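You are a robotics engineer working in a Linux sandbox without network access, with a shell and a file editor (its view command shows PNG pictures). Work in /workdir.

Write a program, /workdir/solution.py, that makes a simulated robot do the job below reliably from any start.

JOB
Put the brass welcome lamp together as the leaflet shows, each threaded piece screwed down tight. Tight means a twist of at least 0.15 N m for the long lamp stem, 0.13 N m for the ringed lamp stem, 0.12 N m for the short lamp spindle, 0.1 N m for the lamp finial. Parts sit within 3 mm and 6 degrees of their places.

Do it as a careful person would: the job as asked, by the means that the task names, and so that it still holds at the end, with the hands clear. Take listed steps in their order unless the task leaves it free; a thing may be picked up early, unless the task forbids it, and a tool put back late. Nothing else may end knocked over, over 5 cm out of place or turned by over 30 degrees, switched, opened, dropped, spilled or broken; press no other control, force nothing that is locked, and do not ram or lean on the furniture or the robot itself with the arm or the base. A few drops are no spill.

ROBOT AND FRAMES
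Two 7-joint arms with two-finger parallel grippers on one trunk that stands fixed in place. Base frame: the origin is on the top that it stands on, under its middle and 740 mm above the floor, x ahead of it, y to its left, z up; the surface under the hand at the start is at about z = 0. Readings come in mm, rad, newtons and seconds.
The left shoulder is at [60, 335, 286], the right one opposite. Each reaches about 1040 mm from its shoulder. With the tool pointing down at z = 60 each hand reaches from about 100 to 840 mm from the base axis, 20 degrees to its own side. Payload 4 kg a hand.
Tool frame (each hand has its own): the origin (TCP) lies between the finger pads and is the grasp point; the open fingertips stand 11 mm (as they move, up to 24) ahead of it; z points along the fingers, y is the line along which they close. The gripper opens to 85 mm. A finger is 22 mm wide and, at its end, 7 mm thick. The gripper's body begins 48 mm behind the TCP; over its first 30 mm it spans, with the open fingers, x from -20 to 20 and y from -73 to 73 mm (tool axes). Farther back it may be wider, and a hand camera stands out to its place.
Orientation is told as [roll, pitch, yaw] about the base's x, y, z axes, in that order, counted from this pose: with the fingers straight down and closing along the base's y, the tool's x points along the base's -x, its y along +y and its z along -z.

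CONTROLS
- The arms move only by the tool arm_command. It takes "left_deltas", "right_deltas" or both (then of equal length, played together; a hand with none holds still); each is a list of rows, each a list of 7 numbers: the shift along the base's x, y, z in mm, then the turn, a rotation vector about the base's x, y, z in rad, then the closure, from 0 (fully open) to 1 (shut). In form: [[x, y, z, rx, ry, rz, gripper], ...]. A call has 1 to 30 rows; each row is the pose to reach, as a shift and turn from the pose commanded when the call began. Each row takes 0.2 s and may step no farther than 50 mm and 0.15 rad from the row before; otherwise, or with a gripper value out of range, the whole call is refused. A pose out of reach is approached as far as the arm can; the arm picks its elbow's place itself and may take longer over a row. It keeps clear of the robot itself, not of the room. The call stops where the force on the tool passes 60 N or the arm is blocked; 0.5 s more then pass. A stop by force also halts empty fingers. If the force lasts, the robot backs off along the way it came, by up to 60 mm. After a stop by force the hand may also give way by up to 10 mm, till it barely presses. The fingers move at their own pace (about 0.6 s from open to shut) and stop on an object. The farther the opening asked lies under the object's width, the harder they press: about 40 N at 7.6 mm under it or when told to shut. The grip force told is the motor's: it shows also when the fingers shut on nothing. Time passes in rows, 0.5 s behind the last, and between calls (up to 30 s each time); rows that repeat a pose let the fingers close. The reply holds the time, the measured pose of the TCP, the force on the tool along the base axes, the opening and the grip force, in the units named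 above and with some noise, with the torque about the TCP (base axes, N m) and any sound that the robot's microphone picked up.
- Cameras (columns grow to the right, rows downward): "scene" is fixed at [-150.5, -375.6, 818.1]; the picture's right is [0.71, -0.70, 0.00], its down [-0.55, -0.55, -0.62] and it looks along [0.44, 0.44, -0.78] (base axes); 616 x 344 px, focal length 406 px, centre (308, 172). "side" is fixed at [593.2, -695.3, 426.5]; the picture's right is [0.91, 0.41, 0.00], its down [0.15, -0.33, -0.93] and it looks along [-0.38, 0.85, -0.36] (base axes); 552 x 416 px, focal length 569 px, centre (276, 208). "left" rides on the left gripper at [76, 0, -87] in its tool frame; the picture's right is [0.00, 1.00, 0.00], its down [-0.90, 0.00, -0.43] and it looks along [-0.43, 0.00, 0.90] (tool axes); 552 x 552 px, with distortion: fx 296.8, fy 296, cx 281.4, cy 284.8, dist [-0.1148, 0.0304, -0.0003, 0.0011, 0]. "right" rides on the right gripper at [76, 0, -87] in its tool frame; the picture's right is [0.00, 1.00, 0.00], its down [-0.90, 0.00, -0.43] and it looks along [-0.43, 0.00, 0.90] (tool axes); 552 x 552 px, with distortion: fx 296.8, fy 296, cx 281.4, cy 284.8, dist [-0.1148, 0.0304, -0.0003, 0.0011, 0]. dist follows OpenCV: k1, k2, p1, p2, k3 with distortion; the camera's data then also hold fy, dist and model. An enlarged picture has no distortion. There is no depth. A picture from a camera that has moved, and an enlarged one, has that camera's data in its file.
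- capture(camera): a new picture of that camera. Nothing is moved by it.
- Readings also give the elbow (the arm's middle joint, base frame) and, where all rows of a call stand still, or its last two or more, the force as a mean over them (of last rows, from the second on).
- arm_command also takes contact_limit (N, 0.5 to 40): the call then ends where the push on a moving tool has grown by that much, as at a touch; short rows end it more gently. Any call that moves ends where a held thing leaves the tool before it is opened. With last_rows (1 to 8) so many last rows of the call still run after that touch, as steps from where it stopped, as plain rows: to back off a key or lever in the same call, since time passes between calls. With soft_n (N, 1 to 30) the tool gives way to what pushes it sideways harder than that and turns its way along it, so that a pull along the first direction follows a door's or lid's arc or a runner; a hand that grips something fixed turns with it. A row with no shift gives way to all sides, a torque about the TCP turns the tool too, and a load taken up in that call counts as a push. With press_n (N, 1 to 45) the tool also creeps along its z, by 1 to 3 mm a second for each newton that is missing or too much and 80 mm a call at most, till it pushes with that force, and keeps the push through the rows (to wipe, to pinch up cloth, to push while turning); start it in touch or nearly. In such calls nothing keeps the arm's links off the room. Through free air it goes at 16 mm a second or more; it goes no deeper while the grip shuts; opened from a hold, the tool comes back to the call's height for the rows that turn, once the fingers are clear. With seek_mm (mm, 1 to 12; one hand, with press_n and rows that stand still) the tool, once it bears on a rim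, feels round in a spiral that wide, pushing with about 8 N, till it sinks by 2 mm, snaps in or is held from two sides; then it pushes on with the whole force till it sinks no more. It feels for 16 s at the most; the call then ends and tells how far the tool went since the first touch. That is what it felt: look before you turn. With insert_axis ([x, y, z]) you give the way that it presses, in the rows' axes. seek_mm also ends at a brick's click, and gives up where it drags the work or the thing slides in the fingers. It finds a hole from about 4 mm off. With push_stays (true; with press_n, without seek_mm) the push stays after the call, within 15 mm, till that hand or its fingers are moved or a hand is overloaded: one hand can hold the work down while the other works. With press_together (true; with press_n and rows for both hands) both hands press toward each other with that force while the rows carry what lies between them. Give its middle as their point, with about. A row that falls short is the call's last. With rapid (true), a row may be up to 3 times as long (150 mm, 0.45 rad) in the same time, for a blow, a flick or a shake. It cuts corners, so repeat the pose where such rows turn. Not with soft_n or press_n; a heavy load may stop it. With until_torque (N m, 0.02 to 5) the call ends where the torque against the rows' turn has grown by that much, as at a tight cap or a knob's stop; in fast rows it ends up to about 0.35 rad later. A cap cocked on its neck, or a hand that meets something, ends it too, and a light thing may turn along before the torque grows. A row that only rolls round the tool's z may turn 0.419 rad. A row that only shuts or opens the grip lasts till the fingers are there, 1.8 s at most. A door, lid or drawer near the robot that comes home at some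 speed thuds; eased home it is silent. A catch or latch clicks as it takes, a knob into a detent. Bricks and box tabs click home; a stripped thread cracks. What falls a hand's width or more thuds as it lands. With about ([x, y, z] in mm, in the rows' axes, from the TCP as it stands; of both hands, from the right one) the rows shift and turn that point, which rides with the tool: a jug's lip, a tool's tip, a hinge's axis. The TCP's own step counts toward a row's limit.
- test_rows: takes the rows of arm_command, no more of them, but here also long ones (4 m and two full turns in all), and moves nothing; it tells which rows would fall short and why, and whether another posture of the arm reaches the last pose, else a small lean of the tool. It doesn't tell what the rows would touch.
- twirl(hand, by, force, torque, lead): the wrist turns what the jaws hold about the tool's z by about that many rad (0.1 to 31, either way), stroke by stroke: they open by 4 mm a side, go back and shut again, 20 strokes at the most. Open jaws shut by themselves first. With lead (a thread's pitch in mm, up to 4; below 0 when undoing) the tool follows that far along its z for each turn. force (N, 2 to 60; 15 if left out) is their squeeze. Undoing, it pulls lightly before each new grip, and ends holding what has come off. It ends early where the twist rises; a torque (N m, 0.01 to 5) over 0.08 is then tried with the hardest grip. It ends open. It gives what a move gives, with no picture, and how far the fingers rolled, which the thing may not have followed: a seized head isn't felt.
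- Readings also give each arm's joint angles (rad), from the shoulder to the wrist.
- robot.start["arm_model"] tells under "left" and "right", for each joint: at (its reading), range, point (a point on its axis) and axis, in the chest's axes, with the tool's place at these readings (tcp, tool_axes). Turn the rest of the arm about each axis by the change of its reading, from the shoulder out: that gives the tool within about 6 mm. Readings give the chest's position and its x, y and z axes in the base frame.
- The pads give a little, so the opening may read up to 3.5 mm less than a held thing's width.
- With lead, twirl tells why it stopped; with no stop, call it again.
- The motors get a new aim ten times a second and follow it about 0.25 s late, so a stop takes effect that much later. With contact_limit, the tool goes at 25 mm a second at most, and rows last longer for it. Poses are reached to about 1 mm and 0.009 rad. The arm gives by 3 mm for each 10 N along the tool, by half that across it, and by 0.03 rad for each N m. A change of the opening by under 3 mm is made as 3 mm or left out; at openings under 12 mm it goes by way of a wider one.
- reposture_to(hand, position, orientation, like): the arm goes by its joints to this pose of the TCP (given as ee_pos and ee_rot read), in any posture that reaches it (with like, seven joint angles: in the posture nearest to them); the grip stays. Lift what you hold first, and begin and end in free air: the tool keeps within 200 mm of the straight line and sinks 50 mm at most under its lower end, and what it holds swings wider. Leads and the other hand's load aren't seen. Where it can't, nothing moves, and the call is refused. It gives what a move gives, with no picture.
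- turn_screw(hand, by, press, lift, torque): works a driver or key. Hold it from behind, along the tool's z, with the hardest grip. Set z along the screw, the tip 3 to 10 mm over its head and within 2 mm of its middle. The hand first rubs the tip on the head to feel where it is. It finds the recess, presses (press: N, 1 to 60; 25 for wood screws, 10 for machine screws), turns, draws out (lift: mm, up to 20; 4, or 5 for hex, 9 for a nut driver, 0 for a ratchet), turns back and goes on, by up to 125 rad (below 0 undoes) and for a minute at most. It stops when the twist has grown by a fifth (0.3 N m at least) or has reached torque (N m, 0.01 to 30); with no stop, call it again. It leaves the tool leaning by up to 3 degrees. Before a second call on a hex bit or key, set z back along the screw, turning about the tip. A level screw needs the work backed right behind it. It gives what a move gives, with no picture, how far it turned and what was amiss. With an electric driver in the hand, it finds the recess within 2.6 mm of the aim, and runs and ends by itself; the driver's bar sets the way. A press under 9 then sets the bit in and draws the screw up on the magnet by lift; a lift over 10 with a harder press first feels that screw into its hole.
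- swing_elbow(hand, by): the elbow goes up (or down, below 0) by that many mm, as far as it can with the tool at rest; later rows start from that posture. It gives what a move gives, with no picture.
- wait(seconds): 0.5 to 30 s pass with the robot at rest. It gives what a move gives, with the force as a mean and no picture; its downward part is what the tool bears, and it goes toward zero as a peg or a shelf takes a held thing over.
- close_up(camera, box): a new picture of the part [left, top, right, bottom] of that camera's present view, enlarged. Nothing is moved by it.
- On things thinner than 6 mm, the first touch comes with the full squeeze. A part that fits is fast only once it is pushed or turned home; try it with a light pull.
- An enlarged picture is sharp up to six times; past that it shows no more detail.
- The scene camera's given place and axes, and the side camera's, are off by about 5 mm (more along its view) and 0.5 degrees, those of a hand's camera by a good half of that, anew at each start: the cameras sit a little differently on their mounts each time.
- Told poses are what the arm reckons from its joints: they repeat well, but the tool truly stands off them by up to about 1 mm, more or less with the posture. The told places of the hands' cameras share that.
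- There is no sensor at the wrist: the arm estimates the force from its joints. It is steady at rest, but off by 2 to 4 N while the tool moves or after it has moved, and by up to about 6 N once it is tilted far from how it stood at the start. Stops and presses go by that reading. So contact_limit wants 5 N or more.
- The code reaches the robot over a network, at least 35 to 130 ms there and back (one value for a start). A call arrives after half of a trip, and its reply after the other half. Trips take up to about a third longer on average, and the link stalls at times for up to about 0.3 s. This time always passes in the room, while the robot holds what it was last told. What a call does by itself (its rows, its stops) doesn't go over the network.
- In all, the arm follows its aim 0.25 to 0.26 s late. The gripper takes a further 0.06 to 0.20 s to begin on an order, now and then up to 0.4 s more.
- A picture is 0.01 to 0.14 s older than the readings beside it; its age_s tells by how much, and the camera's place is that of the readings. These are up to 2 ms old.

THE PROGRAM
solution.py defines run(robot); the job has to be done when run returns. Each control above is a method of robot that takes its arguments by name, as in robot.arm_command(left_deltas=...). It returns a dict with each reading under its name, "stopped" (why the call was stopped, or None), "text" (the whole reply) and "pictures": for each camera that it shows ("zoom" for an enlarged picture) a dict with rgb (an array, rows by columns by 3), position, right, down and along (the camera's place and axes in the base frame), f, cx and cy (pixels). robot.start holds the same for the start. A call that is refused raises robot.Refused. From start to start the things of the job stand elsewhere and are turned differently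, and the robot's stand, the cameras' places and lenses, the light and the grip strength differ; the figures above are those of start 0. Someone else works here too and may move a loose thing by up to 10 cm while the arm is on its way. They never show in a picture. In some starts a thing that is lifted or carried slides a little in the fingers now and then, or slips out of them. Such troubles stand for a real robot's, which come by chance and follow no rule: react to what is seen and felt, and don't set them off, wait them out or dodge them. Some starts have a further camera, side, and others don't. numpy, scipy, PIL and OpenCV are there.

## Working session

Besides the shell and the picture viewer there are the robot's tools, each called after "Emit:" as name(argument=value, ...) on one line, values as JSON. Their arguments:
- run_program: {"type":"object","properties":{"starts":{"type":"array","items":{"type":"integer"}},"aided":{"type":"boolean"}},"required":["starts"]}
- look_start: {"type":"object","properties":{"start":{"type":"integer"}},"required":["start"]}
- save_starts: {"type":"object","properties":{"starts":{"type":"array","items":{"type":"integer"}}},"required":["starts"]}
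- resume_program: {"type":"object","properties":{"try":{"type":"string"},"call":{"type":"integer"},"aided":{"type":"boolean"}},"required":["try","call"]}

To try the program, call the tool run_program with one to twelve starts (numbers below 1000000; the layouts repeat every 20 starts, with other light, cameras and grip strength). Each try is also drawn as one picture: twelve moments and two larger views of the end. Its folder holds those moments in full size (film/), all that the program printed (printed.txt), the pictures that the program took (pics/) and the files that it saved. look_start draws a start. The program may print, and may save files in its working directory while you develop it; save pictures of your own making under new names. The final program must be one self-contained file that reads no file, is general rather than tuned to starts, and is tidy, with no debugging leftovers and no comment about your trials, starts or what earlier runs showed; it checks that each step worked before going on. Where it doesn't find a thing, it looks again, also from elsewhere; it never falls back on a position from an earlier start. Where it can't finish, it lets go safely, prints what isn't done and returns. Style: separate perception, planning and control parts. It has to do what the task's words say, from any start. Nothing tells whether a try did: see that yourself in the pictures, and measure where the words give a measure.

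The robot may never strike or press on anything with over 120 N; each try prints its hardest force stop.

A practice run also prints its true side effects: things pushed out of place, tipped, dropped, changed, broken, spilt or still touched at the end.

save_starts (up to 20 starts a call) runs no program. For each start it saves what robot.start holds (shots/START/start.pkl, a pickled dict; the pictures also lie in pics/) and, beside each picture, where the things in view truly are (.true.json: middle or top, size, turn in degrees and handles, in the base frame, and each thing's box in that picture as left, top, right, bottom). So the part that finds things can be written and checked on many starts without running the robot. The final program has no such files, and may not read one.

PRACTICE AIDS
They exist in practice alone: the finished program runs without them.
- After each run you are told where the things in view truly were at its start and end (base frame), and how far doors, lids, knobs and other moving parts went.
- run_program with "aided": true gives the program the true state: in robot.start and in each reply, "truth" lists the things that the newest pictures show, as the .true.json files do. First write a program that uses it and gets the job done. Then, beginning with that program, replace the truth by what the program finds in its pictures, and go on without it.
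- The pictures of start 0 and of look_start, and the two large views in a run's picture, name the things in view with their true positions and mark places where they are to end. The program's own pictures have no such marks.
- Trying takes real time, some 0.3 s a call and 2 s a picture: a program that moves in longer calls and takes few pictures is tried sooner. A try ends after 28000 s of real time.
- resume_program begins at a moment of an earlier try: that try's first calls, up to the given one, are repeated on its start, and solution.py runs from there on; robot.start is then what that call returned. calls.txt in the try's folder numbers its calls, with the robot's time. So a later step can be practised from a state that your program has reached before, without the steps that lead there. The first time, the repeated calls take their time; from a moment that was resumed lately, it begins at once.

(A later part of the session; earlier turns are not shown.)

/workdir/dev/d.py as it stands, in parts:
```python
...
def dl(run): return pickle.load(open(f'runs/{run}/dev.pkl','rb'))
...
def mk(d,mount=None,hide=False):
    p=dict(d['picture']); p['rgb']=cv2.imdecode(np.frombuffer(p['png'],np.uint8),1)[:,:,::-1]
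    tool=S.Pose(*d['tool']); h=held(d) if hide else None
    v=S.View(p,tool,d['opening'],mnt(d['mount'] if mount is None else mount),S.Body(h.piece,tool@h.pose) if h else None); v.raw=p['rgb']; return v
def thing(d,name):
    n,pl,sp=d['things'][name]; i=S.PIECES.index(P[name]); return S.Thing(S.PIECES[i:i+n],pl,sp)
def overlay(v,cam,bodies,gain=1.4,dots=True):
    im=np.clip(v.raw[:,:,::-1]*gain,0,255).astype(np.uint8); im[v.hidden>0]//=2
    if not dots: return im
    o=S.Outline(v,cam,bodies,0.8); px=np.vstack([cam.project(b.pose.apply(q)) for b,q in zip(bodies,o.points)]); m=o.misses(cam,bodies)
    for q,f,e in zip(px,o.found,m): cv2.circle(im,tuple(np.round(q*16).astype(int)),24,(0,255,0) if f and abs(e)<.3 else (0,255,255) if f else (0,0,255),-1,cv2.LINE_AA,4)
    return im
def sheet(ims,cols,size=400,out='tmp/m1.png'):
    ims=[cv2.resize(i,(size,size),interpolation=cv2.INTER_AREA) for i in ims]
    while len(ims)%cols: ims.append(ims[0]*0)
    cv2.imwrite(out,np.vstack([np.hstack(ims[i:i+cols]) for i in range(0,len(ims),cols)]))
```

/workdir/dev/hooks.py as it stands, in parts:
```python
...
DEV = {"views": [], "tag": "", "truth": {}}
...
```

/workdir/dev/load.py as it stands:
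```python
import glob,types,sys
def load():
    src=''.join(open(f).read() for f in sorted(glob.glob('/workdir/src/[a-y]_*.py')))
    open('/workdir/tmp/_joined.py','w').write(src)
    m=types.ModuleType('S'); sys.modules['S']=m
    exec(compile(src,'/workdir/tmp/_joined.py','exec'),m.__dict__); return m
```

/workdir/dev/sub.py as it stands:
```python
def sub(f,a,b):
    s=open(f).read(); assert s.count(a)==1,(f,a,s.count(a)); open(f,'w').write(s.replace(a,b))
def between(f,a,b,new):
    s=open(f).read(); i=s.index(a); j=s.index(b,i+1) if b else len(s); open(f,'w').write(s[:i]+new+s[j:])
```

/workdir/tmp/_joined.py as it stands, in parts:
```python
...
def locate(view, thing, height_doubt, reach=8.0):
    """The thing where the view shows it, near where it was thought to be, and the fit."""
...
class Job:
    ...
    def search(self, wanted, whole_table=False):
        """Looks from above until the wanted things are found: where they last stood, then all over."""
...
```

```bash
cd /workdir
cat > dev/stats.py <<'EOF'
import sys,glob,re,numpy as np,collections
np.set_printoptions(suppress=True,linewidth=200,precision=2)
N=lambda s:[float(x) for x in re.findall(r'-?\d+\.?\d*(?:e-?\d+)?',s)]
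st=collections.defaultdict(lambda:collections.defaultdict(list))
for f in sorted(glob.glob(f'runs/{sys.argv[1]}_*/printed.txt')):
    piece=None; tw=0; ev=[]
    for l in open(f):
        m=re.search(r'pick_up (\w+) (.*) roll (\S+) tilt (\S+) .* w (\S+) F (\S+)',l)
        if m:
            piece=m[2]; tw=0; st[piece]['w'].append(float(m[5]))
            if float(m[4]): ev.append(f'tilt {piece} {m[4]}')
        elif l.startswith('DEV hold'):
            v=N(l); st[piece]['hold'].append(v[:3]+[v[6]])
            if abs(v[2])>1.5 or v[6]<v[13]-.08: ev.append(f'slide {piece} {v[:7]} {v[7:]}' if v[6]<v[13]-.08 else f'slide {piece} {v[2]:.1f}')
        elif l.startswith('DEV depth'): st[piece]['depth'].append(N(l)[:3])
        elif l.startswith('DEV twirl'): tw+=N(l)[0]
        elif l.startswith('DEV seat'):
            v=N(l); st[piece]['seat'].append([v[4],np.hypot(v[5],v[6])*100,v[8]])
            if tw: st[piece]['tw'].append(tw)
        elif 'put_down' in l: ev.append(f'moved {piece}')
        elif not re.match(r'\[\d+ v|DEV|---|END|\s+\[\d+\] test_rows',l) : ev.append(l.strip()[:150])
    print(f.split('/')[1],'|'.join(ev)[:int(sys.argv[2]) if len(sys.argv)>2 else 700])
for p,d in st.items():
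    print(p)
    for k,v in d.items(): v=np.array(v); print('   ',k,len(v),'min',v.min(0).round(2),'med',np.median(v,0).round(2),'max',v.max(0).round(2))
EOF
python3 dev/stats.py 014
```

```text
014_start0 tilt short lamp spindle -0.3|moved short lamp spindle|slide small lamp collar 4.0
014_start10 lamp drip dish: the wide lamp collar is not where it was
014_start11 
014_start12 [274] arm_command: stopped in row 11 (right hand): the held thing left the tool; the commanded pose is now the measured one|wide lamp collar: the wide lamp collar has slipped out of the hand|wide lamp collar: not found: wide lamp collar|wide lamp collar: not found: wide lamp collar|wide lamp collar: not found: wide lamp collar|wide lamp collar: not found: wide lamp collar|wide lamp collar: not found: wide lamp collar
014_start14 
014_start15 tilt wide lamp collar -0.45|moved wide lamp collar|moved lamp oil bowl
014_start17 lamp drip dish: the left camera has too few views to be calibrated|lamp drip dish: the left camera has too few views to be calibrated|lamp drip dish: the left camera has too few views to be calibrated|lamp drip dish: the left camera has too few views to be calibrated|lamp drip dish: the left camera has too few views to be calibrated|lamp drip dish: the left camera has too few views to be calibrated
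014_start18 
014_start2 tilt small lamp collar -0.17|moved small lamp collar|moved lamp finial
014_start5 lamp oil bowl: the lamp oil bowl is not where it was
014_start6 lamp oil bowl: the lamp foot is not where it was|lamp oil bowl: the lamp foot is not where it was
014_start8 slide long lamp stem [-0.009, 0.036, -5.446, -0.0, -0.0, 0.0, 0.19] [0.6, 0.175, 24.902, -0.023, 0.002, 0.03, 1.0]
short lamp spindle
    w 11 min 23.2 med 23.5 max 24.0
    hold 11 min [-0.09 -0.16 -0.73  0.96] med [-0.02  0.03 -0.45  1.  ] max [0.08 0.5  0.32 1.  ]
    depth 10 min [-0.38 -0.63  6.02] med [ 0.12 -0.18  6.32] max [0.35 0.87 6.85]
    seat 10 min [-0.84  0.1   0.95] med [0.48 1.1  1.  ] max [0.93 3.29 1.  ]
    tw 10 min 37.66 med 38.02 max 38.5
lamp drip dish
    w 11 min 28.4 med 29.9 max 30.1
    hold 11 min [-0.21 -0.18 -0.47  0.98] med [-0.15  0.05  0.04  1.  ] max [0.19 0.23 0.23 1.  ]
    depth 11 min [-0.19 -0.6  -0.18] med [-0.01  0.08 -0.05] max [0.77 0.5  0.19]
    seat 11 min [0.02 0.1  0.85] med [0.31 0.28 1.  ] max [0.52 0.81 1.  ]
long lamp stem
    w 11 min 25.2 med 29.5 max 29.6
    hold 11 min [-0.09 -0.2  -5.45  0.19] med [-0.02  0.18  0.2   0.99] max [0.02 0.3  0.52 1.  ]
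    depth 11 min [-0.25 -0.93  4.02] med [ 0.11 -0.32  4.25] max [1.12 0.64 5.4 ]
    seat 11 min [-1.24  0.36  0.96] med [-0.76  1.2   0.98] max [-0.23  1.84  1.  ]
    tw 11 min 18.78 med 19.04 max 19.27
wide lamp collar
    w 12 min 48.3 med 49.3 max 50.0
    hold 12 min [-0.24 -0.1  -0.32  0.99] med [-0.06  0.13  0.02  1.  ] max [0.07 0.42 0.25 1.  ]
    depth 11 min [-0.54 -0.41 -0.11] med [0.18 0.02 0.07] max [ 0.65  0.29 19.14]
    seat 11 min [-0.51  0.1   0.62] med [0.18 0.5  0.99] max [0.68 3.71 1.  ]
ringed lamp stem
    w 10 min 25.1 med 25.25 max 26.1
    hold 10 min [-0.03 -0.29 -0.35  0.91] med [ 0.   -0.07 -0.19  0.97] max [0.05 0.41 0.36 1.  ]
    depth 10 min [-0.41 -0.58  3.54] med [ 0.44 -0.04  3.93] max [1.11 0.52 4.08]
    seat 10 min [-1.05  0.78  0.97] med [-0.62  1.03  0.99] max [0.02 1.32 1.  ]
    tw 10 min 18.8 med 18.96 max 19.09
lamp oil bowl
    w 11 min 22.7 med 23.5 max 24.0
    hold 11 min [-0.18 -0.14 -0.21  0.91] med [-0.01  0.07  0.06  0.99] max [0.11 0.32 0.53 1.  ]
    depth 10 min [-0.74 -0.35 -0.53] med [ 0.18 -0.04 -0.25] max [0.59 0.21 0.05]
    seat 12 min [-0.68  0.28  0.56] med [-0.33  1.05  0.9 ] max [0.4  1.9  0.96]
small lamp collar
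    w 11 min 34.8 med 35.5 max 36.1
    hold 11 min [-0.22 -0.1  -0.94  0.98] med [-0.08  0.05 -0.5   1.  ] max [0.07 0.45 4.03 1.  ]
    depth 10 min [-0.16 -0.49  0.06] med [ 0.26 -0.18  0.32] max [0.8  0.2  0.55]
    seat 11 min [-0.13  0.28  0.49] med [0.35 1.   0.98] max [0.43 3.11 1.  ]
lamp finial
    w 11 min 22.7 med 23.2 max 23.8
    hold 11 min [-0.12 -0.11 -1.17  0.9 ] med [-0.03  0.12 -0.08  0.95] max [0.1  0.44 0.72 0.98]
    depth 10 min [-0.62 -0.5   3.78] med [ 0.38 -0.26  4.86] max [1.55 1.19 5.67]
    seat 10 min [-1.35  0.22  0.85] med [-0.1   1.36  0.96] max [0.42 2.61 1.  ]
    tw 10 min 37.66 med 37.94 max 38.15
```

View /workdir/runs/014_start12/film.png

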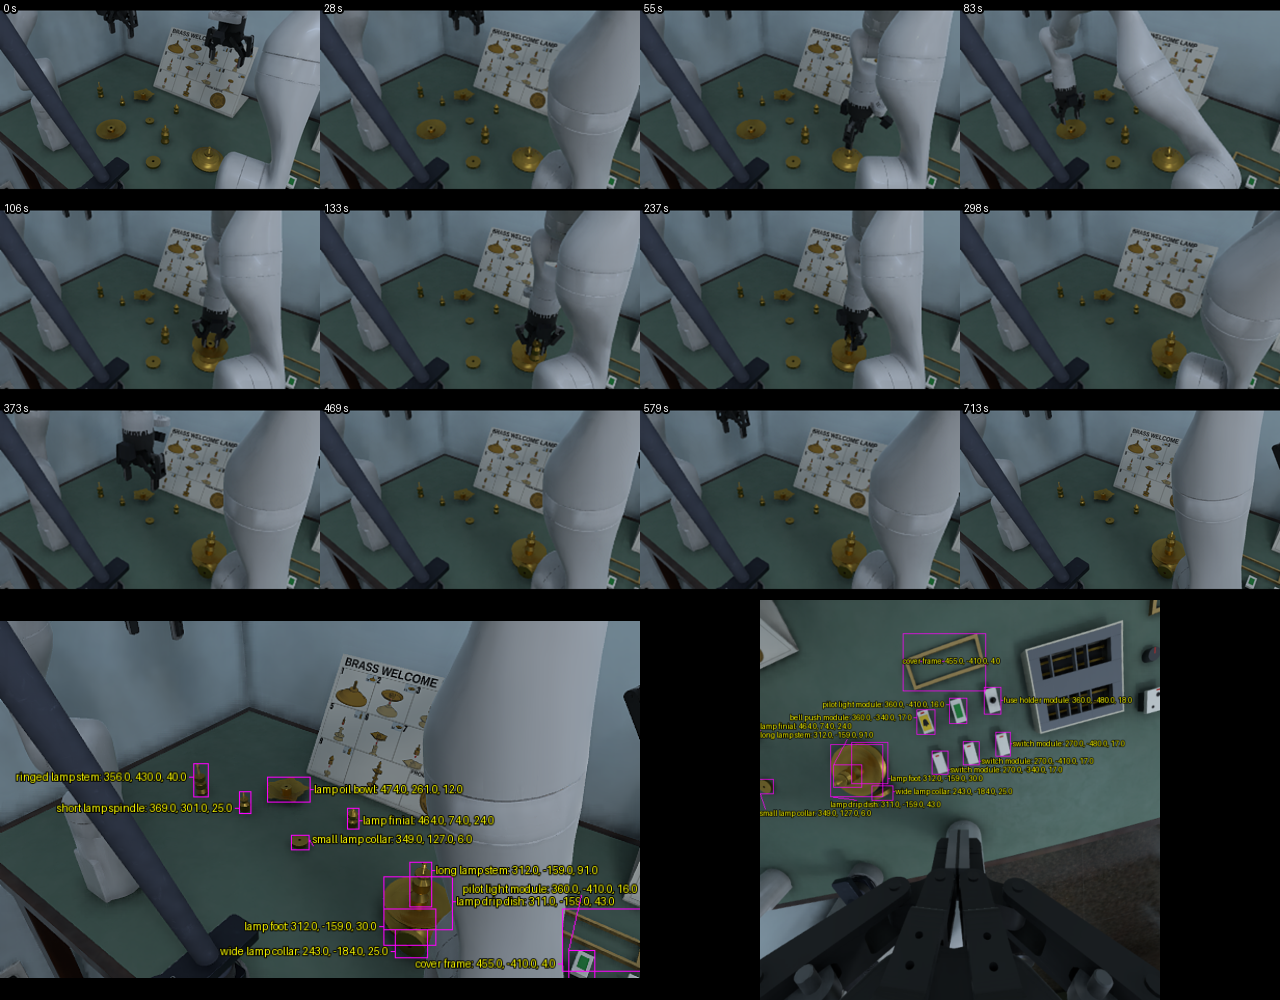

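```bash
cd /workdir && grep -l "19.14" runs/014*/printed.txt; grep -B4 -A6 "19.14" runs/014*/printed.txt | cut -d/ -f3 | cut -c13-190; echo; grep -B7 -A7 "foot is not where" runs/014_start6/printed.txt | cut -c1-170; echo; head -12 runs/014_start17/printed.txt | cut -c1-230; grep -c test_rows runs/014*/printed.txt; grep -h "calibrate" runs/014*/printed.txt | grep -v lamp | cut -c1-80
```

```text
runs/014_start2/printed.txt
[312 v45] spot wide lamp collar [130.81, -87.86] [-0.2, -0.9] z -0.27 sup 1.00
[316 v45] pick_up left wide lamp collar roll 3.14 tilt 0.0 held [-0.16, 0.0, 22.9] w 50.0 F 37.3
[319 v46] spot lamp foot [295.25, -70.99] [0.2, -2.0] z -0.31 sup 1.00
DEV hold [-0.149  0.202  0.254 -0.001  0.002  0.003] 1.0 [-0.257  0.194  0.157 -0.001  0.009  0.001] 1.0
DEV depth wide lamp collar [ 0.65  0.23 19.14] [-1.3, -0.1, -0.4]
[331 v48] spot lamp foot [295.26, -70.8] [0.3, -1.8] z -0.16 sup 1.00
DEV hold [-0.049 -0.003  0.002 -0.     0.002  0.009] 1.0 [-0.08  -0.006 -0.15  -0.001  0.007  0.003] 1.0
DEV depth wide lamp collar [-0.25  0.13  0.05] [0.1, -0.2, -1.8]
DEV seat [ 0.48   0.477  0.028  0.    -0.025 -0.008 -0.007] 0.99 0.99 102
[348 v50] add wide lamp collar DONE
[381 v59] calibrate right [-2.12, 3.38, -2.62]

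DEV twirl 5.061 the twist at the wrist rose to the torque asked for [-0.5 -0.9 39.4] [-0.004  0.001  0.   ] 2.76 -0.433
DEV twirl 0.017 the twist at the wrist rose to the torque asked for [ 0.2  0.1 39.3] [-0.001  0.001  0.   ] 2.74 -0.428
DEV seat [-0.883  0.083  0.131  0.    -0.55   0.013  0.002] 0.97 0.97 92
[440 v48] add ringed lamp stem DONE
   [446] test_rows: left hand would fall short: row 14, 15, 17, 18, 19 (row 14: joint 6, 7 at its end (1 is at the shoulder); short by 3.0 mm and 0.157 rad; another postu
   [446] test_rows: left hand would fall short: row 14, 15, 16, 17, 18, 19 (row 14: the arm would meet the robot's body; short by 4.0 mm and 0.559 rad; another posture of
   [446] test_rows: left hand would fall short: row 14, 15, 16, 17, 18, 19 (row 14: joint 6, 7 at its end (1 is at the shoulder); short by 4.0 mm and 0.384 rad; another p
lamp oil bowl: the lamp foot is not where it was
   [460] test_rows: left hand would fall short: row 15, 16, 17, 18 (row 15: the arm would meet the robot's body; short by 0.0 mm and 0.367 rad; another posture of the arm
   [460] test_rows: left hand would fall short: row 15, 16, 17, 18 (row 15: the arm would meet the robot's body; short by 0.0 mm and 0.454 rad; another posture of the arm
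   [460] test_rows: left hand would fall short: row 15, 16, 17, 18 (row 15: the arm would meet the robot's body; short by 0.0 mm and 0.489 rad; another posture of the arm
lamp oil bowl: the lamp foot is not where it was
   [472] test_rows: left hand would fall short: row 15, 16, 17, 18 (row 15: the arm would meet the robot's body; short by 0.0 mm and 0.367 rad; another posture of the arm
   [472] test_rows: left hand would fall short: row 15, 16, 17, 18 (row 15: the arm would meet the robot's body; short by 1.0 mm and 0.454 rad; another posture of the arm
   [472] test_rows: left hand would fall short: row 15, 16, 17, 18 (row 15: the arm would meet the robot's body; short by 0.0 mm and 0.489 rad; another posture of the arm
[490 v62] calibrate left [2.54, 0.07, -2.84]
[497 v63] spot lamp oil bowl [253.85, -197.76] [-5.2, -0.8] z 0.39 sup 1.00/1.00
[503 v64] spot lamp oil bowl [253.95, -197.83] [-5.0, -0.8] z 0.34 sup 1.00/1.00
[506 v64] pick_up left lamp oil bowl roll 3.14 tilt 0.0 held [-0.02, 0.0, 31.2] w 22.8 F 30.2

   [53] test_rows: left hand would fall short: row 14, 15 (row 14: the arm would meet the robot's body; short by 0.0 mm and 0.07 rad; another posture of the arm reaches the last pose)
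   [53] test_rows: left hand would fall short: row 14, 15 (row 14: the arm would meet the robot's body; short by 1.0 mm and 0.14 rad; another posture of the arm reaches the last pose)
   [53] test_rows: left hand would fall short: row 14, 15 (row 14: the arm would meet the robot's body; short by 1.0 mm and 0.157 rad; another posture of the arm reaches the last pose)
lamp drip dish: the left camera has too few views to be calibrated
   [71] test_rows: left hand would fall short: row 15, 16, 17, 18 (row 15: the arm would meet the robot's body; short by 1.0 mm and 0.716 rad; another posture of the arm reaches the last pose)
   [71] test_rows: left hand would fall short: row 15, 16, 17, 18, 19, 20, 21, 22 (row 15: joint 3, 7 at its end (1 is at the shoulder); short by 3.0 mm and 1.99 rad; another posture of the arm reaches the last pose)
   [71] test_rows: left hand would fall short: row 15, 16, 17, 18, 19, 20, 21 (row 15: joint 3, 7 at its end (1 is at the shoulder); short by 2.0 mm and 1.763 rad; another posture of the arm reaches the last pose)
lamp drip dish: the left camera has too few views to be calibrated
   [92] test_rows: left hand would fall short: row 14, 15, 16, 17, 18 (row 14: the arm would meet the robot's body; short by 1.0 mm and 0.75 rad; another posture of the arm reaches the last pose)
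   [92] test_rows: left hand would fall short: row 14, 15, 16, 17, 18, 19, 20, 21 (row 14: joint 3, 7 at its end (1 is at the shoulder); short by 3.0 mm and 2.059 rad; another posture of the arm reaches the last pose)
   [92] test_rows: left hand would fall short: row 15, 16, 17, 18, 19, 20, 21 (row 15: joint 3, 7 at its end (1 is at the shoulder); short by 2.0 mm and 1.815 rad; another posture of the arm reaches the last pose)
lamp drip dish: the left camera has too few views to be calibrated
runs/014_start0/printed.txt:0
runs/014_start10/printed.txt:3
runs/014_start11/printed.txt:0
runs/014_start12/printed.txt:0
runs/014_start14/printed.txt:0
runs/014_start15/printed.txt:3
runs/014_start17/printed.txt:18
runs/014_start18/printed.txt:0
runs/014_start2/printed.txt:3
runs/014_start5/printed.txt:0
runs/014_start6/printed.txt:9
runs/014_start8/printed.txt:3
[83 v28] calibrate left [0.64, 0.13, -6.03]
[538 v65] calibrate right [0.1, 2.61, -5.59]
[74 v27] calibrate right [-1.28, -2.78, 4.08]
[278 v46] calibrate left [-2.78, 2.06, 0.47]
[80 v29] calibrate right [1.24, -0.93, 1.3]
[301 v48] calibrate left [2.57, 1.24, -7.29]
[76 v28] calibrate right [2.9, 3.66, -2.47]
[79 v29] calibrate right [-0.85, -1.34, 7.34]
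[326 v53] calibrate left [2.71, -0.77, 0.22]
[74 v26] calibrate right [6.21, -0.11, -5.74]
[147 v38] calibrate left [-1.41, -2.86, 3.31]
[81 v29] calibrate right [-3.97, 1.51, 8.18]
[72 v27] calibrate left [-0.31, 3.86, 2.97]
[381 v59] calibrate right [-2.12, 3.38, -2.62]
[83 v31] calibrate right [3.11, 1.93, 3.22]
[301 v50] calibrate left [0.32, 3.26, -2.87]
[80 v28] calibrate right [-1.93, -0.09, 1.19]
[490 v62] calibrate left [2.54, 0.07, -2.84]
[80 v30] calibrate right [-0.6, 0.98, -0.96]
[145 v41] calibrate left [3.11, 0.04, -2.04]
```

```bash
cd /workdir && cat > tmp/b.py <<'EOF'
import sys; sys.path.insert(0,'dev')
from d import *
D=dl('014_start6')['views']; ims=[]
for i in range(47,56):
    d=D[i]; v=mk(d); t=d['things'].get('lamp foot'); print(i,d['tag'],d['side'],np.round(d['tool'][0]),t and np.round(t[1],1))
    if t and 'spot' in d['tag']:
        t2,f=S.locate(v,thing(d,'lamp foot'),4.,12.); print('   ',f.values.round(1),f.support,f.agreement); ims.append(overlay(v,v.camera,t2.bodies))
    else: ims.append(overlay(v,0,0,dots=False))
sheet(ims,5,300)
EOF
python3 tmp/b.py
```

```text
47 /add/inspect right [255.  -1. 244.] [179.6 -58.9   0. ]
48 /add/calibrate/spot left [156.  14. 252.] [178.7 -58.8   0. ]
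    [177.1 -56.1  -3.    0. ] 1.0 1.0
49 /add/calibrate/spot left [182. -68. 252.] [177.1 -56.1   0. ]
    [177.4 -56.1  -2.8   0. ] 0.7371428571428571 0.7371428571428571
50 /add/search/look_around left [169. -28. 320.] None
51 /add/search/look_around left [169. -28. 320.] None
52 /add/calibrate/spot left [154.  12. 252.] [176.2 -60.4   0. ]
    [177.1 -56.6  -2.8   0. ] 0.9916666666666667 0.9916666666666667
53 /add/calibrate/spot left [179. -71. 252.] [177.1 -56.6   0. ]
    [177.  -56.3  -3.1   0. ] 0.735632183908046 0.735632183908046
54 /add/search/look_around left [169. -28. 320.] None
55 /add/search/look_around left [169. -28. 320.] None
```

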